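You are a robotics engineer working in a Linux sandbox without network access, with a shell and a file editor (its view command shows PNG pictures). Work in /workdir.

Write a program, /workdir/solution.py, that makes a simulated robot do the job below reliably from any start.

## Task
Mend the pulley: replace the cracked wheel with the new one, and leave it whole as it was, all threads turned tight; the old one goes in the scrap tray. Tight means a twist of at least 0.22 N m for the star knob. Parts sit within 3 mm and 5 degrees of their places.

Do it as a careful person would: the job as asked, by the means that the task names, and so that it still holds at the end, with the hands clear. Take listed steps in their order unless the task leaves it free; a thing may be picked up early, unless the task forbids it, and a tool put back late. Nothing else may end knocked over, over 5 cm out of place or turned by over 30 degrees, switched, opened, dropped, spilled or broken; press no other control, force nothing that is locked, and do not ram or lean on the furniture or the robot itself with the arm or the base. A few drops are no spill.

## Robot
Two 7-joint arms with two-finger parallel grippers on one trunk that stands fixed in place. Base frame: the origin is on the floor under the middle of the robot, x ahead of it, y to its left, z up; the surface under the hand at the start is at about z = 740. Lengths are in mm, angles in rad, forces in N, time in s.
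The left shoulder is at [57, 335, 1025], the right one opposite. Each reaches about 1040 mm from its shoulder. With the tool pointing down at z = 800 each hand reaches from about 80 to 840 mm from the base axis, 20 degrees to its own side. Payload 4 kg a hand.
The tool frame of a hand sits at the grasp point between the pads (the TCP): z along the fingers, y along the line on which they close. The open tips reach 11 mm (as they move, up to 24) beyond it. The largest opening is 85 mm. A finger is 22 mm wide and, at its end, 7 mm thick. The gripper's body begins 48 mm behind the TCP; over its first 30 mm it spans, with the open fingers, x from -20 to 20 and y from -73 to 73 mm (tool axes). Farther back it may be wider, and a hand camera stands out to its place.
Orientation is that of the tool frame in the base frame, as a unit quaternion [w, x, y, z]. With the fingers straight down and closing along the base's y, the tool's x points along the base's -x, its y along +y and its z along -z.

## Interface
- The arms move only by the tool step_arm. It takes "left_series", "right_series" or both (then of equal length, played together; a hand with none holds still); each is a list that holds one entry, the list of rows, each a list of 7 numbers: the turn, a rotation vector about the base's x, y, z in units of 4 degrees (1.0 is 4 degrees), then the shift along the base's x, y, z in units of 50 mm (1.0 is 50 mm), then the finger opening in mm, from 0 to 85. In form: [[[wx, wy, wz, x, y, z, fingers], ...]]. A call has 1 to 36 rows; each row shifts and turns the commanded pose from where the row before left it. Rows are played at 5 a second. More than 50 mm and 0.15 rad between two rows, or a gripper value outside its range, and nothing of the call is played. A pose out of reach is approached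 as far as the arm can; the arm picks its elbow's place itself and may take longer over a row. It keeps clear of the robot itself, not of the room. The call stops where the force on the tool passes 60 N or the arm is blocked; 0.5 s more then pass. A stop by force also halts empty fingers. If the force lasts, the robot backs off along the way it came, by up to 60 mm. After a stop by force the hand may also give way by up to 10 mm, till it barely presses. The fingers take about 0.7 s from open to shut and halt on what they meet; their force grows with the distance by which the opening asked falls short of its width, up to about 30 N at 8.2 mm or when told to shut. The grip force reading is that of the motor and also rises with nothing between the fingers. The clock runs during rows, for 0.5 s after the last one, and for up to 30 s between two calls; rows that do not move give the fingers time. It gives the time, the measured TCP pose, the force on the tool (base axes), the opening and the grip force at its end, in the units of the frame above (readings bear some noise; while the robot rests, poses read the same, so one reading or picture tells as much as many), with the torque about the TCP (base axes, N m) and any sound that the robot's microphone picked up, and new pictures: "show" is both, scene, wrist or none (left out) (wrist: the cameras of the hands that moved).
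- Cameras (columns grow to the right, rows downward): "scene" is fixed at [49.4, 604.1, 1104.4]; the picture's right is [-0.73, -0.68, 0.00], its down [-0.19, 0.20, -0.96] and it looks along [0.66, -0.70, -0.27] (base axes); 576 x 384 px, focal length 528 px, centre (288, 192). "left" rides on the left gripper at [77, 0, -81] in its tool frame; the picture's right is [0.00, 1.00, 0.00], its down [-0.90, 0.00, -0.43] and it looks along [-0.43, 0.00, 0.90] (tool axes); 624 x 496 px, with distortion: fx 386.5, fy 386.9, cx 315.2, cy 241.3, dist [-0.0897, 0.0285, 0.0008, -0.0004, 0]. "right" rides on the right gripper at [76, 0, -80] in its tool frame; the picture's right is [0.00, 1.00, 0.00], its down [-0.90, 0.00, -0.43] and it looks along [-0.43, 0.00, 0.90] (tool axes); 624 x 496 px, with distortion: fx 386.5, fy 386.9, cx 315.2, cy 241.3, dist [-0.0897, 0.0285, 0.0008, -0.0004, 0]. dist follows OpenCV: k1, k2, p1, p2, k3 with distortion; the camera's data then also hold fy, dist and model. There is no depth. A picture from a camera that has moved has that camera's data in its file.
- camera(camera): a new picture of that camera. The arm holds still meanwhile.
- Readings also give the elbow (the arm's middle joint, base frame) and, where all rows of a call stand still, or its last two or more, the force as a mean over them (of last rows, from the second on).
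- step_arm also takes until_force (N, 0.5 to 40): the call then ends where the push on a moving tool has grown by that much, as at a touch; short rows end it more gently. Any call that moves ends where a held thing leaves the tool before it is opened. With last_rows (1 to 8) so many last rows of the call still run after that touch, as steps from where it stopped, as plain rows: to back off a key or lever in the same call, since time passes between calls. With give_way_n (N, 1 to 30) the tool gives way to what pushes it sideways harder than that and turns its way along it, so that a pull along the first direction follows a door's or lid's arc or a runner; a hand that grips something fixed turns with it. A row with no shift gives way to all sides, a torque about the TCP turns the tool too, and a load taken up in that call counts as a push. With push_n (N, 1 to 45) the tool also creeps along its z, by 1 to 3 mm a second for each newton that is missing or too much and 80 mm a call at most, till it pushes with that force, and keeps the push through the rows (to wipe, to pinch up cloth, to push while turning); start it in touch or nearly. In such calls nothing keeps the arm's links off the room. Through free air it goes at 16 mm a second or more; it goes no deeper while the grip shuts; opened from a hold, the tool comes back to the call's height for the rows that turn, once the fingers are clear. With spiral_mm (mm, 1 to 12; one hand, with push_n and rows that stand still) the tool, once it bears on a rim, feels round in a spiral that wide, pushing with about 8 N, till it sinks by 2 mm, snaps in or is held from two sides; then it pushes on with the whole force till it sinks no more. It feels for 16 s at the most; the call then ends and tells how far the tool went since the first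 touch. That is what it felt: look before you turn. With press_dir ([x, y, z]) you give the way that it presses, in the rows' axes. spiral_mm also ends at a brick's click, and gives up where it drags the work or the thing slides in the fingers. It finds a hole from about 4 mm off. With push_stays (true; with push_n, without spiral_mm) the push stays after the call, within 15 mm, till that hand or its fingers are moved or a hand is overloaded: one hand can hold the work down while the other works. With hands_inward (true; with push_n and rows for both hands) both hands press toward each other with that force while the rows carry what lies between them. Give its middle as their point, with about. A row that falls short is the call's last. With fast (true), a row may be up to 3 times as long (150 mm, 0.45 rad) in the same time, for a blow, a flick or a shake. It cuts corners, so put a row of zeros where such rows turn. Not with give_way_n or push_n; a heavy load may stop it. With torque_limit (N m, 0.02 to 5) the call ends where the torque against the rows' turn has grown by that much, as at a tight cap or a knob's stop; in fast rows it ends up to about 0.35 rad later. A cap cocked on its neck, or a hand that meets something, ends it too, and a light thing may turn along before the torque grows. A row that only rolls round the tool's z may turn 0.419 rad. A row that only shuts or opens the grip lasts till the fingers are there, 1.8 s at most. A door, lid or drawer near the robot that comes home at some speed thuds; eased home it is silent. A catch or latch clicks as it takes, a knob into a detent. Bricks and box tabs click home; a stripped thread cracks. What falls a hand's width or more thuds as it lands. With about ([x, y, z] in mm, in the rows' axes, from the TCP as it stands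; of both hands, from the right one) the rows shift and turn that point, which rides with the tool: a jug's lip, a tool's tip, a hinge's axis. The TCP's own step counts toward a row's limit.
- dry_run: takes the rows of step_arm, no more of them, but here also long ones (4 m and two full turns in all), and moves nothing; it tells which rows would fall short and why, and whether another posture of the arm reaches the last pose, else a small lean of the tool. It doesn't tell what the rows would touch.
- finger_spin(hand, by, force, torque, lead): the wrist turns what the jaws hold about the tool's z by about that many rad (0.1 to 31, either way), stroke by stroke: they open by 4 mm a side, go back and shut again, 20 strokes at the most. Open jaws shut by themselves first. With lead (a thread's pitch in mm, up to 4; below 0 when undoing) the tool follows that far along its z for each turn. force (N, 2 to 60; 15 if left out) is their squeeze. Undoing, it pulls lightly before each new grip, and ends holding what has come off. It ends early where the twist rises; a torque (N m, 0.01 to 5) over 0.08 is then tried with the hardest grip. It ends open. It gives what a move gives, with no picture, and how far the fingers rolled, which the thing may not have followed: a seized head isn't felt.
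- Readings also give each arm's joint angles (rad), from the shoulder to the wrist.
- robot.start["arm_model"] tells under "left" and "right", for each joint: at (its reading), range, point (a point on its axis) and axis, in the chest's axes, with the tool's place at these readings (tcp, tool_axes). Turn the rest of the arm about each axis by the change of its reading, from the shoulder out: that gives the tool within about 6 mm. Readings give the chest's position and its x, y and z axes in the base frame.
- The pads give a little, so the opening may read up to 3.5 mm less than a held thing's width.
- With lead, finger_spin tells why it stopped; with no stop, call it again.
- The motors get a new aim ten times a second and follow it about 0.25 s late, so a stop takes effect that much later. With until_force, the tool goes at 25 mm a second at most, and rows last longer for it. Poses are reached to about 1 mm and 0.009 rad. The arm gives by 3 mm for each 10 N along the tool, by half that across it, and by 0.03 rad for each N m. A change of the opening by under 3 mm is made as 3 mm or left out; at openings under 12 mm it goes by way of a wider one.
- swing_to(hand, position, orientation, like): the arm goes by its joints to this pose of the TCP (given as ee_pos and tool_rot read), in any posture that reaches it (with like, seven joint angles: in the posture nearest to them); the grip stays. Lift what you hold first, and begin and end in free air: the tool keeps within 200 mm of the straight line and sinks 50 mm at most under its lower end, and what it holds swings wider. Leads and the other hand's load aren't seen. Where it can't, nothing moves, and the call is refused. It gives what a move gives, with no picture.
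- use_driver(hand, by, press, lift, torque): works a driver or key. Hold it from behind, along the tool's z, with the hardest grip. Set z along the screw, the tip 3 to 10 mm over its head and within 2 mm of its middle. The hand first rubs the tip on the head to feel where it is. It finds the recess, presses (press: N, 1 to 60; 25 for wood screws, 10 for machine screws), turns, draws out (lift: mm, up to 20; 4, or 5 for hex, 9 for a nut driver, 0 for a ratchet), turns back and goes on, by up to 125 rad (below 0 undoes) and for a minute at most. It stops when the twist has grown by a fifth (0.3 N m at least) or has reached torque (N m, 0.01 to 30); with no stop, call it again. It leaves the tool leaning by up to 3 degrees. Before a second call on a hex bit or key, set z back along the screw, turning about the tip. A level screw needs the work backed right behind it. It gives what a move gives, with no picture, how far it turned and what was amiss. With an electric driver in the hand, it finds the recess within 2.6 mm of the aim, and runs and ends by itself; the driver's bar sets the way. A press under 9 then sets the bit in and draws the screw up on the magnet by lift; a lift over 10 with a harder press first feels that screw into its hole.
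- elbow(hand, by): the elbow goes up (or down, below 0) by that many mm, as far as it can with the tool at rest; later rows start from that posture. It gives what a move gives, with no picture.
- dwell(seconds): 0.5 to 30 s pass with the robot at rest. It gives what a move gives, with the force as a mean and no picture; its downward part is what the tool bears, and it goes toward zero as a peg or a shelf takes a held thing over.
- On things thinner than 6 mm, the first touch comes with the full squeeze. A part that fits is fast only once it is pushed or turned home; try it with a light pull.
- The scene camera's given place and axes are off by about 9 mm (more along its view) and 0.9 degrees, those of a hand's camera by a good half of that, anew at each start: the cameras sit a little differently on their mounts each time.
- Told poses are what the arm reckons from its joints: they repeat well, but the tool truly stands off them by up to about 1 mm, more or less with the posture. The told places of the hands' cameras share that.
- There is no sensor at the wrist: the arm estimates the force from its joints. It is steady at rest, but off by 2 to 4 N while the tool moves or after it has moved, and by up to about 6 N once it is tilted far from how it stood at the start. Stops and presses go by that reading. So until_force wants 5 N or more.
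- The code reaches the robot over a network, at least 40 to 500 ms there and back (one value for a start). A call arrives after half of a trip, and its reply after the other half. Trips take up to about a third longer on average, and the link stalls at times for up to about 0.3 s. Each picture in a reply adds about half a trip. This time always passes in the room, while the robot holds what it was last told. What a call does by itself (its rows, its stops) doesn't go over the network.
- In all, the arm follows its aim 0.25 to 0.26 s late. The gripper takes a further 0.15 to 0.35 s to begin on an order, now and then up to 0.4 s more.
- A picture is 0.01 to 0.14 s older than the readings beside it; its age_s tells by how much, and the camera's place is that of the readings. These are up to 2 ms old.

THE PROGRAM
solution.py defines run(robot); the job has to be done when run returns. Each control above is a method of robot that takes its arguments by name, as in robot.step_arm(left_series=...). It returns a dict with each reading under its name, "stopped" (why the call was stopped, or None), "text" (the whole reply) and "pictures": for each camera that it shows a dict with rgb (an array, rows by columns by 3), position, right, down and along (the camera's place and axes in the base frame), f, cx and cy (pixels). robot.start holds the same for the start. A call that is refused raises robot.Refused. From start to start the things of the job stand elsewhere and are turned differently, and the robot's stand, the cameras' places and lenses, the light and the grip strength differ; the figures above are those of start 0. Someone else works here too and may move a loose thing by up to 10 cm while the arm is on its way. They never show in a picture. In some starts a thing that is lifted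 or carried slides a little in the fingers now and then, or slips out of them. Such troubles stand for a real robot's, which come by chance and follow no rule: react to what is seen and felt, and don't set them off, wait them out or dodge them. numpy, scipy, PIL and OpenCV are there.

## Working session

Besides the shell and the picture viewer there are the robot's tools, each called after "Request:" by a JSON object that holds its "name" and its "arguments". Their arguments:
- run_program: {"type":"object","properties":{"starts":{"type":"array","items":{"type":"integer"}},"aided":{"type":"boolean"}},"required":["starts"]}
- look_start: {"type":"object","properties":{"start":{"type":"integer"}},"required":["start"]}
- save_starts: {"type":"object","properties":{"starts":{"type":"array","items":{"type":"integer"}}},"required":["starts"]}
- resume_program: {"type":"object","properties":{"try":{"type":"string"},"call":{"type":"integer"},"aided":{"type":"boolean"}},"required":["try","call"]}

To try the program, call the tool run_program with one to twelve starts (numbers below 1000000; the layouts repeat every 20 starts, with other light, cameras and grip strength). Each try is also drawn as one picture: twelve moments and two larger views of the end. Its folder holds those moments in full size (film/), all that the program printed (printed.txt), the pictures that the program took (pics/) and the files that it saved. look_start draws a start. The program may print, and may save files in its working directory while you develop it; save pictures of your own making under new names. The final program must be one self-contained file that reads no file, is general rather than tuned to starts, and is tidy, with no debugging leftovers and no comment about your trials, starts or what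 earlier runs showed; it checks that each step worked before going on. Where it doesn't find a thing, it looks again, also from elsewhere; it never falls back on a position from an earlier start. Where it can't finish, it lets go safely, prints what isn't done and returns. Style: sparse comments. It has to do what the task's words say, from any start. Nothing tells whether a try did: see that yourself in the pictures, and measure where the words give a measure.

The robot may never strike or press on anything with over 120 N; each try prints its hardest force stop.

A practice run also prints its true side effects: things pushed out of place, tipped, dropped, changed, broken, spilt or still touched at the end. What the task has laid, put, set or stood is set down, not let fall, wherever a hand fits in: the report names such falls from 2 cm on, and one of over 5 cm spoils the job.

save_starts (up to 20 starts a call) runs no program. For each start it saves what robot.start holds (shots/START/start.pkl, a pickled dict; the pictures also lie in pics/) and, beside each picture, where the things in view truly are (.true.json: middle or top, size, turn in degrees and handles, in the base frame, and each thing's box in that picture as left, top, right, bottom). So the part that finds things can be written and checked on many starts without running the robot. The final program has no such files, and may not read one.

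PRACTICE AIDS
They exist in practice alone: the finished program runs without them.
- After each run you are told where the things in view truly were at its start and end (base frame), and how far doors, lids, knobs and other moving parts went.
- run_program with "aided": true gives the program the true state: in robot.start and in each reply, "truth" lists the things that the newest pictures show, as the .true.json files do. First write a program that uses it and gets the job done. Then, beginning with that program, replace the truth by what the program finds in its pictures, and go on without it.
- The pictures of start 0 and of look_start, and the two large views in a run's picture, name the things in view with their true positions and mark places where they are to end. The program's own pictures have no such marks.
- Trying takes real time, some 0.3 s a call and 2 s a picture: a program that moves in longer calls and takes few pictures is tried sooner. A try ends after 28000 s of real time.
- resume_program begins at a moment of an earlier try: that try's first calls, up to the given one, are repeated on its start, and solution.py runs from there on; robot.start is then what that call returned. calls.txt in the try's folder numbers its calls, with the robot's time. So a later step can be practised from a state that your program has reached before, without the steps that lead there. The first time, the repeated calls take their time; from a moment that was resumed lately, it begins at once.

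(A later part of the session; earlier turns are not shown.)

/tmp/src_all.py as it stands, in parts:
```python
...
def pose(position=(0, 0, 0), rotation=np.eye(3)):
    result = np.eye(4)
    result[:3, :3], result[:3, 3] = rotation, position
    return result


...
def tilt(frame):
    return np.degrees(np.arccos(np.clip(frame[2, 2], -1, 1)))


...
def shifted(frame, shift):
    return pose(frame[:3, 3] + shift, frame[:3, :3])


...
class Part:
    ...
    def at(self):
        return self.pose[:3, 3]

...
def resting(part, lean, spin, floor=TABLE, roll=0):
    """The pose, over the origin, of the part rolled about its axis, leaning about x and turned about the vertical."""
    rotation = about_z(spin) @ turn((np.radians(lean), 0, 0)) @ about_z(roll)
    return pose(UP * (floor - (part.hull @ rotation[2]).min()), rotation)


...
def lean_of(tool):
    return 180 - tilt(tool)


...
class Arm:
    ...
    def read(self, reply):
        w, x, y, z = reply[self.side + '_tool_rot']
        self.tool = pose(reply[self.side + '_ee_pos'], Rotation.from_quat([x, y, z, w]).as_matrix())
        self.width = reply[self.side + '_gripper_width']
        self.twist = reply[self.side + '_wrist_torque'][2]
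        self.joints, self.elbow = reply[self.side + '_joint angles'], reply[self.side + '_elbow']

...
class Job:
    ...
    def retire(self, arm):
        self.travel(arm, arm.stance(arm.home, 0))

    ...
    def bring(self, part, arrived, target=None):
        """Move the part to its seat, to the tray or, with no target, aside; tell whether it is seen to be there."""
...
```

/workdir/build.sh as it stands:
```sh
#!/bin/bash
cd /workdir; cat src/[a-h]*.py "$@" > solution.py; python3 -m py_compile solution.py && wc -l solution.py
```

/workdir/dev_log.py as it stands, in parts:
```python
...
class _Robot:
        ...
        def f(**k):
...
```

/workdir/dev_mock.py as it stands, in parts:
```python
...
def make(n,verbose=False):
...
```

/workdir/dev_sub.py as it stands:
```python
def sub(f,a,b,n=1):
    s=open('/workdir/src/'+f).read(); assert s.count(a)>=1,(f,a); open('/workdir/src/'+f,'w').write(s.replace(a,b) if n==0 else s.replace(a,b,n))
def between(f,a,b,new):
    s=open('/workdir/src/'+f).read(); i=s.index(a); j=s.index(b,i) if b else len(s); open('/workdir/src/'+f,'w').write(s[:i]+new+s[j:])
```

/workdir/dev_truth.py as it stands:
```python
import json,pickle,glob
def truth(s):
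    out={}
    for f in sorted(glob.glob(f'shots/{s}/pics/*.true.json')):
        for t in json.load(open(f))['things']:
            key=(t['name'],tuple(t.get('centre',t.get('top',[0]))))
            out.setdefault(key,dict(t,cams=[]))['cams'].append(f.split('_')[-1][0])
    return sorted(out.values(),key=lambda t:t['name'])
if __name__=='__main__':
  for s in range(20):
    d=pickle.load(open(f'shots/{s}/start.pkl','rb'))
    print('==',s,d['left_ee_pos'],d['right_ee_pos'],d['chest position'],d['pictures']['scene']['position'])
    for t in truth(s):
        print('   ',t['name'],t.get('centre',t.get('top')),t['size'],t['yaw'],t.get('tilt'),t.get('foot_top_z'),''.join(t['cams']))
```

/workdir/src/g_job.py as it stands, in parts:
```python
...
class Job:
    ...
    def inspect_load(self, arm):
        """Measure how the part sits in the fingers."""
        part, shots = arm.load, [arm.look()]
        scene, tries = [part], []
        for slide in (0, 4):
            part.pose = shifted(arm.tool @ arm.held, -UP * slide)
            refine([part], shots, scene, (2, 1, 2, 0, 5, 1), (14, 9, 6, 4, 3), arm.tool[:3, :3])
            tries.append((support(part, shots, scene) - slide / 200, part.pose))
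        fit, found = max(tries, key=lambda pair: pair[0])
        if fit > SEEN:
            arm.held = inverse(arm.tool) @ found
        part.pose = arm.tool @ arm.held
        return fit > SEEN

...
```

```bash
cd /workdir && cat dev_spot.py; cat dev_v.py | head -50; cat dev_replay.py | head -40; ls runs | tail -20
```

```text
exec(open('dev_replay.py').read().split("if __name__")[0])
def tr(p,shots):
    ts=[t for s in shots[::-1] for t in s.truth if t['name']==NAMES.get(p.name,p.name)]
    if not ts or p.pose is None: return 'no truth'
    t=min(ts,key=lambda t:np.linalg.norm(p.middle-t['centre'])); e=np.linalg.norm(p.middle-t['centre'])
    return 'e%.0f t%.0f/%d'%(e,tilt(p.pose),t['tilt'])+(' at %s'%np.round(p.middle) if e>4 else '')
_rooms={}
def charts(run,b):
    if run not in _rooms:
        l=[l for l in open(f'runs/{run}/log.txt') if ' spot(<scrap' in l][0]; ns=[int(x) for x in re.findall(r'#(\d+)',l)]
        shots=[load(f'runs/{run}/s{n:03d}.pkl',None) for n in ns+[0]]; shots[-1].mount=[s for s in shots if s.d['side']==shots[-1].d['side']][0].mount
        s=load(f'runs/{run}/s{ns[-1]+1:03d}.pkl',None); true_scene(s); s.bench.map_table(shots); s.bench.allot_berths(); _rooms[run]=s.bench
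    for p,q in zip(b.parts,_rooms[run].parts): p.berth=q.berth
    b.room,b.ground=_rooms[run].room,_rooms[run].ground
def spots_in(run,rx):
  for l in open(f'runs/{run}/log.txt'):
    m=re.search(r' spot\(<(.*?)([AB]?)>, \((.*?)\), \[(.*?)\], (\d+)',l)
    if m and 's' not in m[3] and re.search(rx,m[1]+m[3]): yield m[1],m[2],[int(x[1:]) for x in m[3].split(',')],np.array(m[4].split(),float),int(m[5]),int(l[:4])
def after_drops(run):
    drops=[int(l[:4]) for l in open(f'runs/{run}/log.txt') if 'FORCED' in l]; all_=list(spots_in(run,'.'))
    return [next(s for s in all_ if s[5]>d) for d in drops]
if __name__=='__main__':
 for run in sys.argv[2:]:
  for name,ab,ns,c,r,_ in (after_drops(run) if sys.argv[1]=='drops' else spots_in(run,sys.argv[1])):
    b,p,shots,tp=setup(run,name,ab,ns); charts(run,b); t=time.time(); fits=[]
    pl=b.plausible; p.lost=True; taken={s:outlines(s,b.scene) for s in shots}
    def me(p): f=pl(p); fits.append((support(p,shots,b.scene,taken),p.middle,tilt(p.pose),f)); return f
    b.plausible=me
    r=b.spot(p,shots,c,r)
    other=[f for f in fits if np.linalg.norm(f[1]-p.middle)>5 or abs(f[2]-tilt(p.pose))>10]
    print(run[9:],ns[0],name,r,'%.2f/%.2f'%(support(p,shots,b.scene,taken),support(p,shots,b.scene)),tr(p,shots),'|',*['%.2f%s%s'%(f[0],'' if f[3] else 'x','n' if np.linalg.norm(f[1]-p.middle)<20 else '') for f in sorted(other,key=first)[::-1][:3]],'%.0fs'%(time.time()-t),flush=True)
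import pickle,glob,sys,time,os
src=''.join(open('/workdir/src/'+f).read() for f in sorted(os.listdir('/workdir/src')) if f[0] in 'abcdefgh' and f.endswith('.py'))
open('/tmp/src_all.py','w').write(src)
exec(compile(src,'/tmp/src_all.py','exec'))
np.set_printoptions(precision=2,suppress=True,linewidth=200)
def load(f,mount):
    d=pickle.load(open(f,'rb'))
    if 'png' in d: d['pic']['rgb']=cv2.imdecode(d['png'],1)
    s=Shot(d['pic'],mount if mount is not None else d['mount'],pose(d['p'],d['R']),d['width']); s.truth=d.get('truth'); s.name=f.split('/')[-1][:-4]; s.d=d; s.rgb=d['pic']['rgb']
    if '010_start0' in f:
        s.told=s.tool@pose([77.49,0.98,-82.12] if d['side']=='left' else [77.05,1.02,-80.24],turn(np.radians([-20.03,-19.97,88.39])))
    if isinstance(s.truth,dict): s.truth=s.truth['things']
    return s
def draw(shot,parts,sc=2,crop=None):
    im=(255*np.clip(shot.rgb/table_colour(shot.rgb.astype('f'))*0.75,0,1)**0.7).astype(np.uint8)[...,::-1]
    im=cv2.resize(im,None,fx=sc,fy=sc,interpolation=cv2.INTER_CUBIC if sc>=1 else cv2.INTER_AREA)
    for p in parts:
        pts,_=visible_edges(p,shot,parts)
        for u in shot.project(apply(p.pose,pts)):
            u=np.round((u+.5)*sc-.5).astype(int); cv2.circle(im,tuple(map(int,u)),1 if sc>1.2 else 0,(0,255,0),-1)
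    if crop is not None: im=im[int(crop[1]*sc):int(crop[3]*sc),int(crop[0]*sc):int(crop[2]*sc)].copy()
    cv2.putText(im,getattr(shot,'name',''),(4,14),0,0.5,(0,255,255),1)
    return im
def sheet(ims,cols,name='a'):
    h=max(i.shape[0] for i in ims);w=max(i.shape[1] for i in ims)
    M=np.zeros((h*-(-len(ims)//cols),w*cols,3),np.uint8)
    for k,i in enumerate(ims): M[k//cols*h:k//cols*h+i.shape[0],k%cols*w:k%cols*w+i.shape[1]]=i
    cv2.imwrite('/workdir/view/'+name+'.png',M)
TINT=dict(plate='red',frame='red',hanger='pale',spacer='pale',wheel='dark',ring='yellow',knob='dark',nest='dark',tray='yellow')
def P(kind,x,y,z,yaw=0,tint=None):
    p=Part(kind,kind,tint or TINT[kind]); p.pose=pose((x,y,z),about_z(yaw)); return p
def start_shot(s,side,mount):
    d=pickle.load(open(f'/workdir/shots/{s}/start.pkl','rb')); w,x,y,z=d[side+'_tool_rot']
    sh=Shot(d['pictures'][side],mount,pose(d[side+'_ee_pos'],Rotation.from_quat([x,y,z,w]).as_matrix()),85); sh.rgb=d['pictures'][side]['rgb']; sh.name=f'{s}{side}'; return sh
exec(open('dev_dims.py').read().split('def dims')[0])
import re,collections
def calls(run):
    inspot=False
    for l in open(f'runs/{run}/log.txt'):
        if ' spot(' in l: inspot=True
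        if 'spot =' in l: inspot=False
        m=re.search(r' measure\(<(.*?)([AB]?)>, \((.*?)\)\)',l)
        if m and not inspot: yield m[1],m[2],[int(x[1:]) for x in m[3].split(',')]
def setup(run,name,ab,ns):
    shots=[load(f'runs/{run}/s{n:03d}.pkl',None) for n in ns]
    true_scene(shots[-1]); b=shots[-1].bench
    p=[q for q in b.parts if q.name==name and (not ab or (q.seat[0,3]>0)==(ab=='A'))][0]
    tp=p.pose if p.good else None
    for q in b.parts: q.pose=q.belief
    return b,p,shots,tp
if __name__=='__main__':
  res=collections.defaultdict(list)
  for run in sys.argv[2:]:
    for name,ab,ns in calls(run):
        if not re.search(sys.argv[1],name): continue
        b,p,shots,tp=setup(run,name,ab,ns)
        if tp is None: continue
        p.mounted=False
        if apart(p.at,b.frame.at)<73: b.measure_pulley(shots)
        f=b.measure(p,shots); e=p.at-tp[:3,3]
        res[name,tp[2,3]>745].append('%.2f z%+.1f d%.1f%s'%(f,e[2],np.hypot(*e[:2]),' t%.1f'%tilt(p.pose) if tilt(p.pose)>.1 else ''))
  for k in sorted(res): print(k,' | '.join(res[k]))
016_start51
016_start52
016_start55
016_start56
016_start57
016_start58
018_start44
018_start66
019_start44
019_start60
019_start61
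019_start62
019_start63
019_start66
019_start67
019_start71
019_start72
019_start75
019_start76
019_start77
```

```bash
cd /workdir && (timeout 500 python3 dev_spot.py drops 019_start61 > /tmp/m1.txt 2>&1 & timeout 500 python3 dev_spot.py drops 014_start27 019_start62 > /tmp/m2.txt 2>&1; wait); cat /tmp/m1.txt /tmp/m2.txt | cut -c1-200 | head -40; grep -n "hanger" runs/019_start62/log.txt | cut -c1-200 | sed -n 1,30p
```

```text
61 43 hanger True 0.46/0.46 e278 t149/131 at [860. -29. 764.] | 0.45n 0.45n 0.39 26s
27 50 hanger True 0.48/0.54 e1 t148/149 | 0.41 0.38x 0.36x 27s
62 25 star knob True 0.56/0.63 e2 t0/0 | 0.29 5s
62 51 hanger True 0.49/0.49 e1 t106/106 | 0.35x 0.35 0.34 27s
102: 230  505.5 bring(<hanger>, laid_aside) rt 979 cpu 27
103: 230  505.5  plan(<hanger>, None) = plan(left [545.0 38.9 835.9 h-89.8 t180.0] w-59 -> [365.0 40.0 772.7 h-89.8 t180.0] w-46 False) 
105: 236  512.2  measure(<hanger>, (#49,#50)) = 0.70 [544.9 38.7 803.6 h-89.9 t0.0] TRUE [545.0, 39.0, 824.0] h-90.0 t0 err [-0.1 -0.3  0.6]
106: 236  512.2  plan(<hanger>, None) = plan(left [544.9 38.7 836.3 h-89.9 t180.0] w-59 -> [365.0 40.0 772.7 h-89.9 t180.0] w-46 False) 
107: 236  512.2  pick(<hanger>, plan(left [544.9 38.7 836.3 h-89.9 t180.0] w-59 -> [365.0 40.0 772.7 h-89.9 t180.0] w-46 False)) rt 987 cpu 28
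111: 240  520.3   FORCED DROP <hanger> 1 12
112:Trying again: the hanger slipped out of the fingers.
116: 255  545.3 spot(<hanger>, (#51,#52,#53,#54), [509.11  39.02 819.05], 240) rt 1023 cpu 28
117: 255  545.3  measure(<hanger>, (#51,#52,#53,#54)) = 0.14 [313.1 -101.6 739.7 h90.2 t0.0] TRUE [447.0, 41.0, 750.0] h-94.0 t106 err [-133.9 -142.6   10.7]
118: 255  545.3  measure(<hanger>, (#51,#52,#53,#54)) = 0.14 [313.0 -52.3 739.8 h90.1 t0.0] TRUE [447.0, 41.0, 750.0] h-94.0 t106 err [-134.   -93.3   10.8]
119: 255  545.3  measure(<hanger>, (#51,#52,#53,#54)) = 0.14 [313.0 -104.1 739.6 h90.2 t0.0] TRUE [447.0, 41.0, 750.0] h-94.0 t106 err [-134.  -145.1   10.6]
120: 255  545.3  measure(<hanger>, (#51,#52,#53,#54)) = 0.14 [312.4 6.1 739.1 h90.0 t0.0] TRUE [447.0, 41.0, 750.0] h-94.0 t106 err [-134.6  -34.9   10.1]
121: 255  545.3  measure(<hanger>, (#51,#52,#53,#54)) = 0.14 [312.7 -4.3 739.4 h90.0 t0.0] TRUE [447.0, 41.0, 750.0] h-94.0 t106 err [-134.3  -45.3   10.4]
122: 255  545.3  measure(<hanger>, (#51,#52,#53,#54)) = 0.46 [426.6 41.9 754.6 h85.9 t106.5] TRUE [447.0, 41.0, 750.0] h-94.0 t106 err [-0.3 -0.5 -1.3]
123: 255  545.3  measure(<hanger>, (#51,#52,#53,#54)) = 0.46 [426.6 41.9 754.6 h85.9 t106.5] TRUE [447.0, 41.0, 750.0] h-94.0 t106 err [-0.3 -0.5 -1.3]
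124: 255  545.3  measure(<hanger>, (#51,#52,#53,#54)) = 0.45 [426.6 41.9 754.6 h85.9 t106.4] TRUE [447.0, 41.0, 750.0] h-94.0 t106 err [-0.3 -0.5 -1.4]
125: 255  545.3  measure(<hanger>, (#51,#52,#53,#54)) = 0.25 [711.6 44.4 748.0 h-79.0 t115.4] TRUE [447.0, 41.0, 750.0] h-94.0 t106 err [246.1  -0.6 -11. ]
126: 255  545.3  measure(<hanger>, (#51,#52,#53,#54)) = 0.27 [703.1 74.2 750.4 h-80.4 t116.3] TRUE [447.0, 41.0, 750.0] h-94.0 t106 err [237.6  29.3  -8.9]
127: 255  545.3  measure(<hanger>, (#51,#52,#53,#54)) = 0.15 [686.5 73.6 744.9 h100.9 t14.9] TRUE [447.0, 41.0, 750.0] h-94.0 t106 err [244.6  34.3  15.2]
128: 255  545.3  measure(<hanger>, (#51,#52,#53,#54)) = 0.15 [698.5 20.4 744.9 h102.7 t14.6] TRUE [447.0, 41.0, 750.0] h-94.0 t106 err [256.7 -19.5  15.2]
129: 255  545.3  measure(<hanger>, (#51,#52,#53,#54)) = 0.15 [694.0 39.0 745.9 h100.3 t17.3] TRUE [447.0, 41.0, 750.0] h-94.0 t106 err [252.9  -0.   15.9]
130: 255  545.3  measure(<hanger>, (#51,#52,#53,#54)) = 0.15 [691.7 52.0 746.1 h100.6 t20.2] TRUE [447.0, 41.0, 750.0] h-94.0 t106 err [251.6  13.1  15.8]
131: 255  545.3  measure(<hanger>, (#51,#52,#53,#54)) = 0.16 [696.0 33.9 738.6 h-78.0 t18.5] TRUE [447.0, 41.0, 750.0] h-94.0 t106 err [242.4  -8.3   8.5]
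132: 255  545.3  measure(<hanger>, (#51,#52,#53,#54)) = 0.32 [711.9 63.0 741.9 h103.3 t36.5] TRUE [447.0, 41.0, 750.0] h-94.0 t106 err [277.2  24.7   8.8]
133: 255  545.3  measure(<hanger>, (#51,#52,#53,#54)) = 0.31 [707.4 87.8 740.3 h100.5 t37.2] TRUE [447.0, 41.0, 750.0] h-94.0 t106 err [272.7  50.    7.1]
134: 255  545.3  measure(<hanger>, (#51,#52,#53,#54)) = 0.35 [692.4 134.6 742.6 h104.9 t47.2] TRUE [447.0, 41.0, 750.0] h-94.0 t106 err [260.5  97.    6.9]
135: 255  545.3  measure(<hanger>, (#51,#52,#53,#54)) = 0.32 [728.1 2.9 738.7 h106.1 t37.0] TRUE [447.0, 41.0, 750.0] h-94.0 t106 err [293.5 -35.8   5.5]
136: 255  545.3  measure(<hanger>, (#51,#52,#53,#54)) = 0.32 [699.2 32.1 751.4 h102.6 t44.7] TRUE [447.0, 41.0, 750.0] h-94.0 t106 err [266.6  -5.6  16.3]
137: 255  545.3  measure(<hanger>, (#51,#52,#53,#54)) = 0.35 [430.3 41.7 753.1 h-94.2 t73.1] TRUE [447.0, 41.0, 750.0] h-94.0 t106 err [-36.8   2.1   9.2]
138: 255  545.3  measure(<hanger>, (#51,#52,#53,#54)) = 0.30 [429.5 32.3 752.8 h-94.2 t73.0] TRUE [447.0, 41.0, 750.0] h-94.0 t106 err [-37.5  -7.2   8.9]
```

```bash
cd /workdir && cat > /tmp/t_h.py <<'E'
import sys; sys.argv=['x']; __name__='x'
exec(open('dev_mock.py').read().split("if __name__")[0])
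import collections
rng=np.random.default_rng(int(os.environ.get('SEED',0)))
for kind,lean in eval(os.environ['CASES']):
    out=[]
    for k in range(8):
        n=[0,1,2,4,7,12,15,17][k]
        m,j=make(n); b=j.bench; j.retire(j.arms[1])
        for kn in b.knobs:
            kn.pose=pose((*kn.berth[:2],740)); kn.mounted=False
        p=b.hanger if kind=='hanger' else b.knobs[0]
        p.pose=shifted(resting(p,lean,rng.uniform(0,360)),np.r_[b.frame.at[:2]+(-rng.uniform(125,190),rng.uniform(-60,60)),0]); p.mounted=False
        t=time.time(); seq=[]
        pk=j.pick
        def pick(part,pl): seq.append('%.0f>%.0f(w%.0f l%.0f)'%(tilt(part.pose),tilt(pl.goal),pl.width,lean_of(pl.start))); pk(part,pl)
        j.pick=pick
        try:
            for _ in range(5):
                if j.bring(p,j.laid_aside): seq.append('ok'); break
        except Trouble as e: seq.append(str(e))
        print(kind,lean,n,*seq,'stretch %.0f cpu %.0f'%(m.worst,time.time()-t),flush=True)
E
(CASES="[('hanger',106),('hanger',150)]" timeout 500 python3 /tmp/t_h.py > /tmp/m1.txt 2>&1 & CASES="[('knob',47),('knob',180)]" timeout 500 python3 /tmp/t_h.py > /tmp/m2.txt 2>&1; wait); cat /tmp/m1.txt /tmp/m2.txt | cut -c1-200 | head -50
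```

```text
hanger 106 0 106>20(w40 l40) 20>0(w40 l8) ok stretch 572 cpu 0
hanger 106 1 106>20(w40 l58) 20>0(w8 l20) ok stretch 662 cpu 0
hanger 106 2 106>20(w40 l58) 20>0(w8 l20) ok stretch 629 cpu 0
hanger 106 4 106>47(w40 l34) 47>0(w40 l35) ok stretch 611 cpu 0
hanger 106 7 106>20(w40 l58) 20>0(w8 l20) ok stretch 614 cpu 0
hanger 106 12 106>20(w40 l52) 20>0(w8 l20) ok stretch 701 cpu 0
hanger 106 15 106>47(w40 l22) 47>0(w40 l41) ok stretch 725 cpu 0
hanger 106 17 106>20(w40 l58) 20>0(w8 l20) ok stretch 715 cpu 0
hanger 150 0 150>150(w29 l0) 150>65(w40 l54) 65>0(w40 l53) ok stretch 715 cpu 3
hanger 150 1 150>47(w40 l54) 47>0(w40 l35) ok stretch 631 cpu 0
hanger 150 2 150>65(w40 l54) 65>0(w40 l53) ok stretch 590 cpu 1
hanger 150 4 150>47(w40 l54) 47>0(w40 l35) ok stretch 630 cpu 0
hanger 150 7 150>65(w40 l54) 65>0(w40 l53) ok stretch 613 cpu 0
hanger 150 12 150>47(w40 l54) 47>0(w40 l35) ok stretch 663 cpu 0
hanger 150 15 150>47(w40 l54) 47>0(w40 l35) ok stretch 653 cpu 0
hanger 150 17 150>47(w40 l54) 47>0(w40 l35) ok stretch 697 cpu 0
knob 47 0 47>0(w34 l35) ok stretch 597 cpu 0
knob 47 1 47>0(w34 l35) ok stretch 676 cpu 0
knob 47 2 47>0(w34 l35) ok stretch 589 cpu 0
knob 47 4 47>0(w34 l23) ok stretch 662 cpu 0
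knob 47 7 47>0(w34 l35) ok stretch 698 cpu 0
knob 47 12 47>0(w34 l35) ok stretch 649 cpu 0
knob 47 15 47>0(w34 l17) ok stretch 661 cpu 0
knob 47 17 47>0(w34 l35) ok stretch 656 cpu 0
knob 180 0 180>90(w34 l54) 90>20(w34 l30) 20>0(w34 l8) ok stretch 705 cpu 2
knob 180 1 180>90(w34 l54) 90>20(w34 l24) 20>0(w34 l8) ok stretch 711 cpu 2
knob 180 2 180>90(w34 l54) 90>20(w34 l24) 20>0(w34 l8) ok stretch 675 cpu 2
knob 180 4 180>90(w34 l54) 90>20(w34 l24) 20>0(w34 l8) ok stretch 706 cpu 2
knob 180 7 180>90(w34 l54) 90>20(w34 l24) 20>0(w34 l8) ok stretch 593 cpu 2
knob 180 12 180>90(w34 l54) 90>20(w34 l24) 20>0(w34 l8) ok stretch 663 cpu 2
knob 180 15 180>90(w34 l54) 90>20(w34 l24) 20>0(w34 l8) ok stretch 673 cpu 2
knob 180 17 180>90(w34 l54) 90>20(w34 l24) 20>0(w34 l8) ok stretch 677 cpu 2
```

```bash
cd /workdir && python3 - <<'E'
exec(open('dev_sub.py').read())
sub('g_job.py',"key=lambda pair: pair[0])","key=first)")
E
./build.sh; awk 'length>120{print FILENAME": "FNR}' solution.py; python3 -m pyflakes solution.py 2>&1 | head; grep -n "open(\|pickle\|truth" solution.py; tail -c 200 solution.py | cat -A | tail -3
python3 - <<'E'
import ast,re
s=open('/workdir/solution.py').read(); t=ast.parse(s)
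names=set()
for n in ast.walk(t):
    if isinstance(n,(ast.FunctionDef,ast.ClassDef)): names.add(n.name)
    if isinstance(n,(ast.Import,ast.ImportFrom)):
        for a in n.names: names.add(a.asname or a.name)
for n in t.body:
    if isinstance(n,ast.Assign):
        for x in ast.walk(n):
            if isinstance(x,ast.Name) and isinstance(x.ctx,ast.Store): names.add(x.id)
print([n for n in names if len(re.findall(r'\b'+n+r'\b',s))<2])
E
```

```text
1623 solution.py
python3.13: No module named pyflakes
    except Defeat as defeat:$
        print(f'Stopped: {defeat}. Not done: ' + '; '.join(step[0] for step in steps) + '.')$
    job.finish()$
['__call__']
```

Request:
{"name": "run_program", "arguments": {"starts": [200,201,202,204,206,207,211,212,215,216,217,219], "aided": false}}

```text
start 200: the program ran to its end; ended at 1273 s after 714 calls; force stops 0; side effects: none; picture: runs/020_start200/film.png
truly, at the start (base frame, mm): side plate middle [645.0, 90.0, 796.0], turned -90.0 degrees; hanger middle [645.0, 90.0, 824.0], turned -90.0 degrees; wheel middle [645.0, 148.0, 764.0], turned -90.0 degrees; spacer middle [645.0, 148.0, 798.0], turned -90.0 degrees; wheel middle [643.0, 301.0, 756.0], turned -154.0 degrees; spacer middle [645.0, 32.0, 798.0], turned -90.0 degrees; star knob middle [645.0, 148.0, 819.0], turned -90.0 degrees; star knob middle [645.0, 32.0, 819.0], turned -90.0 degrees; cracked wheel middle [645.0, 32.0, 764.0], turned -90.0 degrees; scrap tray top [640.0, -200.0, 744.0], turned -90.0 degrees; scrap tray middle [640.0, -200.0, 757.0], turned -90.0 degrees; locking comb middle [560.0, 545.0, 763.0], turned 0.0 degrees; pulley frame middle [645.0, 90.0, 780.0], turned -90.0 degrees
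truly, at the end (base frame, mm): side plate middle [645.0, 90.0, 796.0], turned -90.0 degrees; hanger middle [645.0, 90.0, 824.0], turned -91.0 degrees; wheel middle [645.0, 149.0, 764.0], turned -90.0 degrees; spacer middle [646.0, 149.0, 798.0], turned -109.0 degrees; wheel middle [644.0, 33.0, 764.0], turned -158.0 degrees; spacer middle [644.0, 33.0, 798.0], turned -75.0 degrees; star knob middle [645.0, 149.0, 819.0], turned -138.0 degrees; star knob middle [644.0, 33.0, 818.0], turned -177.0 degrees; cracked wheel middle [641.0, -201.0, 760.0], turned -87.0 degrees; scrap tray top [640.0, -200.0, 744.0], turned -90.0 degrees; locking comb middle [560.0, 545.0, 763.0], turned 0.0 degrees; scrap tray middle [640.0, -200.0, 757.0], turned -90.0 degrees

start 201: the program ran to its end; ended at 1296 s after 721 calls; force stops 0; side effects: none; picture: runs/020_start201/film.png
truly, at the start (base frame, mm): side plate middle [695.0, 140.0, 796.0], turned -90.0 degrees; hanger middle [695.0, 140.0, 824.0], turned -90.0 degrees; wheel middle [695.0, 198.0, 764.0], turned -90.0 degrees; spacer middle [695.0, 198.0, 798.0], turned -90.0 degrees; wheel middle [755.0, 422.0, 756.0], turned 42.0 degrees; spacer middle [695.0, 82.0, 798.0], turned -90.0 degrees; star knob middle [695.0, 198.0, 819.0], turned -90.0 degrees; star knob middle [695.0, 82.0, 819.0], turned -90.0 degrees; cracked wheel middle [695.0, 82.0, 764.0], turned -90.0 degrees; scrap tray top [690.0, -150.0, 744.0], turned -90.0 degrees; scrap tray middle [690.0, -150.0, 757.0], turned -90.0 degrees; pulley frame middle [695.0, 140.0, 780.0], turned -90.0 degrees; locking comb middle [610.0, 595.0, 763.0], turned 0.0 degrees
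truly, at the end (base frame, mm): side plate middle [696.0, 140.0, 796.0], turned -90.0 degrees; hanger middle [695.0, 141.0, 824.0], turned -90.0 degrees; wheel middle [695.0, 198.0, 764.0], turned -91.0 degrees; spacer middle [696.0, 198.0, 798.0], turned -116.0 degrees; wheel middle [695.0, 83.0, 764.0], turned 53.0 degrees; star knob middle [695.0, 198.0, 819.0], turned -130.0 degrees; star knob middle [694.0, 82.0, 818.0], turned -158.0 degrees; cracked wheel middle [691.0, -151.0, 760.0], turned -116.0 degrees; scrap tray top [690.0, -150.0, 744.0], turned -90.0 degrees; locking comb middle [610.0, 595.0, 763.0], turned 0.0 degrees

start 202: the program ran to its end; ended at 1485 s after 708 calls; force stops 0; side effects: none; picture: runs/020_start202/film.png
truly, at the start (base frame, mm): side plate middle [545.0, 40.0, 796.0], turned -90.0 degrees; hanger middle [545.0, 40.0, 824.0], turned -90.0 degrees; wheel middle [545.0, 98.0, 764.0], turned -90.0 degrees; spacer middle [545.0, 98.0, 798.0], turned -90.0 degrees; wheel middle [616.0, 339.0, 756.0], turned -117.0 degrees; spacer middle [545.0, -18.0, 798.0], turned -90.0 degrees; star knob middle [545.0, 98.0, 819.0], turned -90.0 degrees; star knob middle [545.0, -18.0, 819.0], turned -90.0 degrees; cracked wheel middle [545.0, -18.0, 764.0], turned -90.0 degrees; scrap tray top [540.0, -250.0, 744.0], turned -90.0 degrees; scrap tray middle [540.0, -250.0, 757.0], turned -90.0 degrees; pulley frame middle [545.0, 40.0, 780.0], turned -90.0 degrees; leaflet middle [818.0, -6.0, 873.0], turned -77.0 degrees; locking comb middle [460.0, 495.0, 763.0], turned 0.0 degrees
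truly, at the end (base frame, mm): side plate middle [544.0, 40.0, 796.0], turned -90.0 degrees; hanger middle [544.0, 41.0, 824.0], turned -90.0 degrees; wheel middle [545.0, 99.0, 764.0], turned -90.0 degrees; spacer middle [545.0, 99.0, 798.0], turned -90.0 degrees; wheel middle [544.0, -18.0, 764.0], turned -111.0 degrees; spacer middle [544.0, -17.0, 798.0], turned -90.0 degrees; star knob middle [545.0, 99.0, 819.0], turned -137.0 degrees; star knob middle [544.0, -17.0, 818.0], turned 106.0 degrees; cracked wheel middle [540.0, -250.0, 760.0], turned -87.0 degrees; scrap tray top [540.0, -250.0, 744.0], turned -90.0 degrees; locking comb middle [460.0, 495.0, 763.0], turned 0.0 degrees; scrap tray middle [540.0, -250.0, 757.0], turned -90.0 degrees; pulley frame middle [545.0, 41.0, 780.0], turned -90.0 degrees

start 204: the program ran to its end; ended at 1227 s after 700 calls; force stops 0; side effects: none; picture: runs/020_start204/film.png
truly, at the start (base frame, mm): side plate middle [595.0, 40.0, 796.0], turned -90.0 degrees; hanger middle [595.0, 40.0, 824.0], turned -90.0 degrees; wheel middle [595.0, 98.0, 764.0], turned -90.0 degrees; spacer middle [595.0, 98.0, 798.0], turned -90.0 degrees; wheel middle [565.0, 264.0, 756.0], turned -18.0 degrees; spacer middle [595.0, -18.0, 798.0], turned -90.0 degrees; star knob middle [595.0, 98.0, 819.0], turned -90.0 degrees; star knob middle [595.0, -18.0, 819.0], turned -90.0 degrees; cracked wheel middle [595.0, -18.0, 764.0], turned -90.0 degrees; scrap tray top [590.0, -250.0, 744.0], turned -90.0 degrees; scrap tray middle [590.0, -250.0, 757.0], turned -90.0 degrees; pulley frame middle [595.0, 40.0, 780.0], turned -90.0 degrees; locking comb middle [510.0, 495.0, 763.0], turned 0.0 degrees
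truly, at the end (base frame, mm): side plate middle [595.0, 40.0, 796.0], turned -91.0 degrees; hanger middle [595.0, 40.0, 824.0], turned -90.0 degrees; wheel middle [595.0, 98.0, 764.0], turned -91.0 degrees; spacer middle [595.0, 98.0, 798.0], turned -91.0 degrees; wheel middle [594.0, -18.0, 764.0], turned -37.0 degrees; spacer middle [594.0, -18.0, 798.0], turned -76.0 degrees; star knob middle [595.0, 98.0, 819.0], turned -113.0 degrees; star knob middle [594.0, -18.0, 818.0], turned -166.0 degrees; cracked wheel middle [590.0, -250.0, 760.0], turned -91.0 degrees; scrap tray top [590.0, -250.0, 744.0], turned -90.0 degrees; locking comb middle [510.0, 495.0, 763.0], turned 0.0 degrees; scrap tray middle [590.0, -250.0, 757.0], turned -90.0 degrees

start 206: the program ran to its end; ended at 1583 s after 733 calls; force stops 0; side effects: none; picture: runs/020_start206/film.png
truly, at the start (base frame, mm): side plate middle [595.0, 90.0, 796.0], turned -90.0 degrees; hanger middle [595.0, 90.0, 824.0], turned -90.0 degrees; wheel middle [595.0, 148.0, 764.0], turned -90.0 degrees; spacer middle [595.0, 148.0, 798.0], turned -90.0 degrees; wheel middle [623.0, 401.0, 756.0], turned -134.0 degrees; spacer middle [595.0, 32.0, 798.0], turned -90.0 degrees; star knob middle [595.0, 148.0, 819.0], turned -90.0 degrees; star knob middle [595.0, 32.0, 819.0], turned -90.0 degrees; cracked wheel middle [595.0, 32.0, 764.0], turned -90.0 degrees; scrap tray top [590.0, -200.0, 744.0], turned -90.0 degrees; scrap tray middle [590.0, -200.0, 757.0], turned -90.0 degrees; locking comb middle [510.0, 545.0, 763.0], turned 0.0 degrees; pulley frame middle [595.0, 90.0, 780.0], turned -90.0 degrees
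truly, at the end (base frame, mm): side plate middle [595.0, 91.0, 796.0], turned -90.0 degrees; hanger middle [595.0, 90.0, 824.0], turned -90.0 degrees; wheel middle [595.0, 148.0, 764.0], turned -90.0 degrees; spacer middle [596.0, 148.0, 798.0], turned -90.0 degrees; wheel middle [594.0, 32.0, 764.0], turned -123.0 degrees; star knob middle [595.0, 148.0, 819.0], turned -124.0 degrees; star knob middle [594.0, 32.0, 818.0], turned -169.0 degrees; cracked wheel middle [590.0, -199.0, 760.0], turned -104.0 degrees; scrap tray top [590.0, -200.0, 744.0], turned -90.0 degrees; locking comb middle [510.0, 545.0, 763.0], turned 0.0 degrees; scrap tray middle [590.0, -200.0, 757.0], turned -90.0 degrees; pulley frame middle [595.0, 90.0, 780.0], turned -91.0 degrees
Trying again: the fingers did not close on the part.

start 207: the program ran to its end; ended at 1769 s after 807 calls; force stops 0; side effects: none; picture: runs/020_start207/film.png
truly, at the start (base frame, mm): side plate middle [595.0, -10.0, 796.0], turned -90.0 degrees; hanger middle [595.0, -10.0, 824.0], turned -90.0 degrees; wheel middle [595.0, 48.0, 764.0], turned -90.0 degrees; spacer middle [595.0, 48.0, 798.0], turned -90.0 degrees; wheel middle [552.0, 210.0, 756.0], turned -144.0 degrees; spacer middle [595.0, -68.0, 798.0], turned -90.0 degrees; star knob middle [595.0, 48.0, 819.0], turned -90.0 degrees; star knob middle [595.0, -68.0, 819.0], turned -90.0 degrees; cracked wheel middle [595.0, -68.0, 764.0], turned -90.0 degrees; scrap tray top [590.0, -300.0, 744.0], turned -90.0 degrees; scrap tray middle [590.0, -300.0, 757.0], turned -90.0 degrees; pulley frame middle [595.0, -10.0, 780.0], turned -90.0 degrees; locking comb middle [510.0, 445.0, 763.0], turned 0.0 degrees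; leaflet middle [849.0, 76.0, 873.0], turned -93.0 degrees
truly, at the end (base frame, mm): side plate middle [596.0, -10.0, 796.0], turned -90.0 degrees; hanger middle [596.0, -10.0, 824.0], turned -90.0 degrees; wheel middle [596.0, 48.0, 764.0], turned -90.0 degrees; thrust ring middle [595.0, 48.0, 784.0], turned -90.0 degrees; wheel middle [595.0, -68.0, 764.0], turned -153.0 degrees; thrust ring middle [595.0, -68.0, 784.0], turned -78.0 degrees; spacer middle [595.0, -69.0, 798.0], turned -91.0 degrees; star knob middle [596.0, 48.0, 819.0], turned -125.0 degrees; star knob middle [595.0, -68.0, 818.0], turned 124.0 degrees; cracked wheel middle [592.0, -300.0, 760.0], turned -90.0 degrees; scrap tray top [590.0, -300.0, 744.0], turned -90.0 degrees; scrap tray middle [590.0, -300.0, 757.0], turned -90.0 degrees
Trying again: the new wheel slipped out of the fingers.
Trying again: the thrust ring slipped out of the fingers.

start 211: the program ran to its end; ended at 1723 s after 814 calls; force stops 0; side effects: none; picture: runs/020_start211/film.png
truly, at the start (base frame, mm): side plate middle [695.0, 140.0, 796.0], turned -90.0 degrees; hanger middle [695.0, 140.0, 824.0], turned -90.0 degrees; wheel middle [695.0, 198.0, 764.0], turned -90.0 degrees; spacer middle [695.0, 198.0, 798.0], turned -90.0 degrees; wheel middle [874.0, 371.0, 756.0], turned -82.0 degrees; spacer middle [695.0, 82.0, 798.0], turned -90.0 degrees; star knob middle [695.0, 198.0, 819.0], turned -90.0 degrees; star knob middle [695.0, 82.0, 819.0], turned -90.0 degrees; cracked wheel middle [695.0, 82.0, 764.0], turned -90.0 degrees; scrap tray top [690.0, -150.0, 744.0], turned -90.0 degrees; pulley frame middle [695.0, 140.0, 780.0], turned -90.0 degrees; scrap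 tray middle [690.0, -150.0, 757.0], turned -90.0 degrees; locking comb middle [610.0, 595.0, 763.0], turned 0.0 degrees
truly, at the end (base frame, mm): side plate middle [695.0, 141.0, 796.0], turned -90.0 degrees; hanger middle [695.0, 140.0, 824.0], turned -90.0 degrees; wheel middle [695.0, 199.0, 764.0], turned -90.0 degrees; spacer middle [695.0, 199.0, 798.0], turned -104.0 degrees; wheel middle [694.0, 83.0, 764.0], turned -59.0 degrees; star knob middle [695.0, 199.0, 819.0], turned -115.0 degrees; star knob middle [694.0, 83.0, 818.0], turned 107.0 degrees; cracked wheel middle [692.0, -151.0, 760.0], turned -116.0 degrees
Trying again: the hanger slipped out of the fingers.

start 212: the program ran to its end; ended at 1327 s after 757 calls; force stops 0; side effects: none; picture: runs/020_start212/film.png
truly, at the start (base frame, mm): side plate middle [645.0, 40.0, 796.0], turned -90.0 degrees; hanger middle [645.0, 40.0, 824.0], turned -90.0 degrees; wheel middle [645.0, 98.0, 764.0], turned -90.0 degrees; spacer middle [645.0, 98.0, 798.0], turned -90.0 degrees; wheel middle [576.0, 327.0, 756.0], turned -179.0 degrees; spacer middle [645.0, -18.0, 798.0], turned -90.0 degrees; star knob middle [645.0, 98.0, 819.0], turned -90.0 degrees; star knob middle [645.0, -18.0, 819.0], turned -90.0 degrees; cracked wheel middle [645.0, -18.0, 764.0], turned -90.0 degrees; scrap tray top [640.0, -250.0, 744.0], turned -90.0 degrees; pulley frame middle [645.0, 40.0, 780.0], turned -90.0 degrees; locking comb middle [560.0, 495.0, 763.0], turned 0.0 degrees; scrap tray middle [640.0, -250.0, 757.0], turned -90.0 degrees
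truly, at the end (base frame, mm): side plate middle [646.0, 40.0, 796.0], turned -91.0 degrees; hanger middle [645.0, 40.0, 824.0], turned -90.0 degrees; wheel middle [645.0, 98.0, 764.0], turned -91.0 degrees; spacer middle [646.0, 97.0, 798.0], turned -93.0 degrees; wheel middle [645.0, -18.0, 764.0], turned 162.0 degrees; spacer middle [645.0, -17.0, 798.0], turned -90.0 degrees; star knob middle [646.0, 98.0, 819.0], turned -111.0 degrees; star knob middle [644.0, -18.0, 818.0], turned -171.0 degrees; cracked wheel middle [641.0, -250.0, 760.0], turned -90.0 degrees; locking comb middle [560.0, 495.0, 763.0], turned 0.0 degrees; scrap tray middle [640.0, -250.0, 757.0], turned -90.0 degrees
Trying again: the fingers did not close on the part.

start 215: the program ran to its end; ended at 1585 s after 749 calls; force stops 0; side effects: none; picture: runs/020_start215/film.png
truly, at the start (base frame, mm): side plate middle [695.0, -10.0, 796.0], turned -90.0 degrees; hanger middle [695.0, -10.0, 824.0], turned -90.0 degrees; wheel middle [695.0, 48.0, 764.0], turned -90.0 degrees; spacer middle [695.0, 48.0, 798.0], turned -90.0 degrees; wheel middle [758.0, 177.0, 756.0], turned 172.0 degrees; star knob middle [695.0, 48.0, 819.0], turned -90.0 degrees; star knob middle [695.0, -68.0, 819.0], turned -90.0 degrees; cracked wheel middle [695.0, -68.0, 764.0], turned -90.0 degrees; scrap tray top [690.0, -300.0, 744.0], turned -90.0 degrees; scrap tray middle [690.0, -300.0, 757.0], turned -90.0 degrees; pulley frame middle [695.0, -10.0, 780.0], turned -90.0 degrees
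truly, at the end (base frame, mm): side plate middle [695.0, -9.0, 796.0], turned -91.0 degrees; hanger middle [695.0, -10.0, 824.0], turned -91.0 degrees; wheel middle [695.0, 48.0, 764.0], turned -90.0 degrees; wheel middle [695.0, -67.0, 764.0], turned 153.0 degrees; star knob middle [696.0, 48.0, 819.0], turned -117.0 degrees; star knob middle [694.0, -68.0, 818.0], turned 111.0 degrees; cracked wheel middle [690.0, -300.0, 760.0], turned -97.0 degrees; scrap tray top [690.0, -300.0, 744.0], turned -90.0 degrees; scrap tray middle [690.0, -300.0, 757.0], turned -90.0 degrees
Trying again: the hanger slipped out of the fingers.
Trying again: the cracked wheel slipped out of the fingers.

start 216: the program ran to its end; ended at 1359 s after 704 calls; force stops 0; side effects: none; picture: runs/020_start216/film.png
truly, at the start (base frame, mm): side plate middle [545.0, 40.0, 796.0], turned -90.0 degrees; hanger middle [545.0, 40.0, 824.0], turned -90.0 degrees; wheel middle [545.0, 98.0, 764.0], turned -90.0 degrees; wheel middle [403.0, 172.0, 756.0], turned 77.0 degrees; star knob middle [545.0, 98.0, 819.0], turned -90.0 degrees; star knob middle [545.0, -18.0, 819.0], turned -90.0 degrees; cracked wheel middle [545.0, -18.0, 764.0], turned -90.0 degrees; scrap tray top [540.0, -250.0, 744.0], turned -90.0 degrees; scrap tray middle [540.0, -250.0, 757.0], turned -90.0 degrees; pulley frame middle [545.0, 40.0, 780.0], turned -90.0 degrees; leaflet middle [707.0, 117.0, 873.0], turned -89.0 degrees
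truly, at the end (base frame, mm): side plate middle [545.0, 41.0, 796.0], turned -91.0 degrees; hanger middle [545.0, 40.0, 824.0], turned -90.0 degrees; wheel middle [545.0, 99.0, 764.0], turned -90.0 degrees; wheel middle [544.0, -18.0, 764.0], turned 73.0 degrees; star knob middle [545.0, 99.0, 819.0], turned -110.0 degrees; star knob middle [544.0, -17.0, 818.0], turned 115.0 degrees; cracked wheel middle [541.0, -250.0, 760.0], turned -89.0 degrees; scrap tray top [540.0, -250.0, 744.0], turned -90.0 degrees; locking comb middle [460.0, 495.0, 763.0], turned 0.0 degrees; scrap tray middle [540.0, -250.0, 757.0], turned -90.0 degrees; leaflet middle [707.0, 117.0, 873.0], turned -89.0 degrees; pulley frame middle [545.0, 41.0, 780.0], turned -90.0 degrees

start 217: the program ran to its end; ended at 1430 s after 702 calls; force stops 0; side effects: none; picture: runs/020_start217/film.png
truly, at the start (base frame, mm): side plate middle [695.0, 40.0, 796.0], turned -90.0 degrees; hanger middle [695.0, 40.0, 824.0], turned -90.0 degrees; wheel middle [695.0, 98.0, 764.0], turned -90.0 degrees; spacer middle [695.0, 98.0, 798.0], turned -90.0 degrees; wheel middle [691.0, 290.0, 756.0], turned -6.0 degrees; spacer middle [695.0, -18.0, 798.0], turned -90.0 degrees; star knob middle [695.0, 98.0, 819.0], turned -90.0 degrees; star knob middle [695.0, -18.0, 819.0], turned -90.0 degrees; cracked wheel middle [695.0, -18.0, 764.0], turned -90.0 degrees; scrap tray top [690.0, -250.0, 744.0], turned -90.0 degrees; locking comb middle [610.0, 495.0, 763.0], turned 0.0 degrees; pulley frame middle [695.0, 40.0, 780.0], turned -90.0 degrees; scrap tray middle [690.0, -250.0, 757.0], turned -90.0 degrees
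truly, at the end (base frame, mm): side plate middle [695.0, 40.0, 796.0], turned -91.0 degrees; hanger middle [695.0, 40.0, 824.0], turned -90.0 degrees; wheel middle [695.0, 98.0, 764.0], turned -91.0 degrees; spacer middle [696.0, 98.0, 798.0], turned -90.0 degrees; wheel middle [694.0, -18.0, 764.0], turned 36.0 degrees; star knob middle [696.0, 98.0, 819.0], turned -122.0 degrees; star knob middle [694.0, -18.0, 818.0], turned -166.0 degrees; cracked wheel middle [691.0, -250.0, 760.0], turned -90.0 degrees; locking comb middle [610.0, 495.0, 763.0], turned 0.0 degrees; scrap tray middle [690.0, -250.0, 757.0], turned -90.0 degrees
Trying again: the left arm did not get there.

start 219: the program ran to its end; ended at 1247 s after 714 calls; force stops 0; side effects: none; picture: runs/020_start219/film.png
truly, at the start (base frame, mm): side plate middle [595.0, 40.0, 796.0], turned -90.0 degrees; hanger middle [595.0, 40.0, 824.0], turned -90.0 degrees; wheel middle [595.0, 98.0, 764.0], turned -90.0 degrees; spacer middle [595.0, 98.0, 798.0], turned -90.0 degrees; wheel middle [609.0, 269.0, 756.0], turned -98.0 degrees; spacer middle [595.0, -18.0, 798.0], turned -90.0 degrees; star knob middle [595.0, 98.0, 819.0], turned -90.0 degrees; star knob middle [595.0, -18.0, 819.0], turned -90.0 degrees; cracked wheel middle [595.0, -18.0, 764.0], turned -90.0 degrees; scrap tray top [590.0, -250.0, 744.0], turned -90.0 degrees; scrap tray middle [590.0, -250.0, 757.0], turned -90.0 degrees; pulley frame middle [595.0, 40.0, 780.0], turned -90.0 degrees
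truly, at the end (base frame, mm): side plate middle [595.0, 40.0, 796.0], turned -90.0 degrees; hanger middle [595.0, 40.0, 824.0], turned -90.0 degrees; wheel middle [595.0, 98.0, 764.0], turned -90.0 degrees; spacer middle [596.0, 98.0, 798.0], turned -92.0 degrees; wheel middle [595.0, -18.0, 764.0], turned -102.0 degrees; spacer middle [595.0, -18.0, 798.0], turned -106.0 degrees; star knob middle [595.0, 98.0, 819.0], turned -116.0 degrees; star knob middle [594.0, -18.0, 818.0], turned -170.0 degrees; cracked wheel middle [591.0, -250.0, 760.0], turned -90.0 degrees; scrap tray top [590.0, -250.0, 744.0], turned -90.0 degrees; locking comb middle [510.0, 495.0, 763.0], turned 0.0 degrees; scrap tray middle [590.0, -250.0, 757.0], turned -90.0 degrees
```

View /workdir/runs/020_start215/film.png

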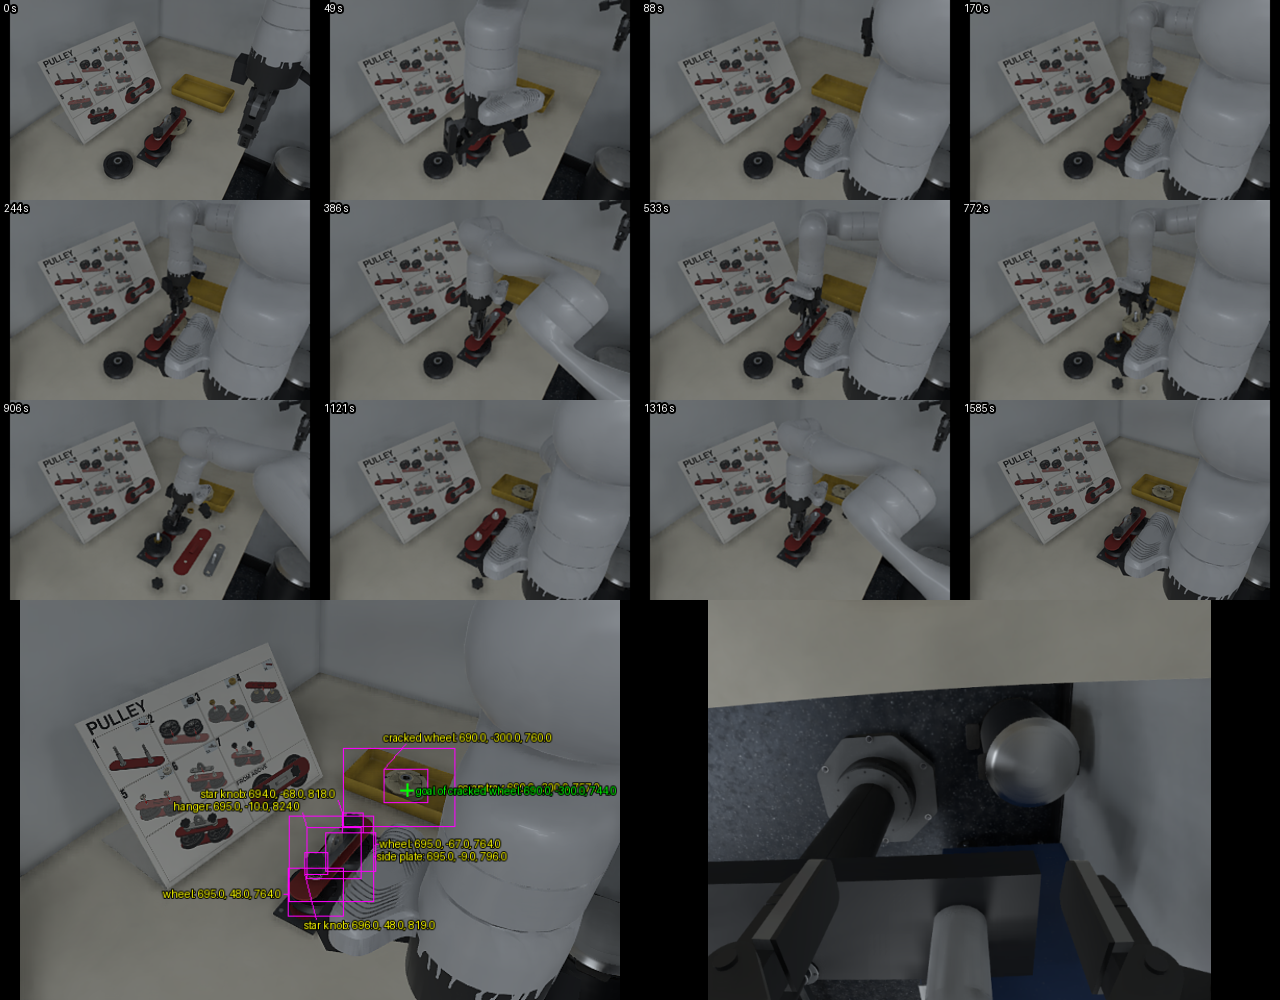

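```bash
cd /workdir; cp solution.py solution_020.py; cp -r src src_020; ls runs/020_start215 runs/020_start215/film; ls runs/020_start215/pics | wc -l; cat runs/020_start215/printed.txt | cut -c1-200; tail -5 runs/020_start215/calls.txt | cut -c1-250
```

```text
runs/020_start215:
calls.txt
film
film.png
pics
printed.txt
solution.py

runs/020_start215/film:
00_0s.png
01_49s.png
02_88s.png
03_170s.png
04_244s.png
05_386s.png
06_533s.png
07_772s.png
08_906s.png
09_1121s.png
10_1316s.png
11_1585s.png
310
Trying again: the hanger slipped out of the fingers.
Trying again: the cracked wheel slipped out of the fingers.
745 1578.6 s step_arm
746 1579.8 s dwell
747 1580.1 s camera
748 1581.7 s step_arm
749 1584.9 s step_arm
```

```bash
cd /workdir && python3 - <<'E'
import cv2,glob,numpy as np
ims=[]
for r in sorted(glob.glob('runs/020_*')):
    f=sorted(glob.glob(r+'/pics/*.png'))[-3]
    im=cv2.imread(f); im=(255*np.clip(im/np.percentile(im,97),0,1)**0.7).astype(np.uint8); im=cv2.resize(im,(416,330)); cv2.putText(im,r[-3:],(5,20),0,.7,(0,255,255),2); ims.append(im)
cv2.imwrite('view/a.png',np.vstack([np.hstack(ims[i:i+4]) for i in (0,4,8)]))
E
```

```text
(no output)
```

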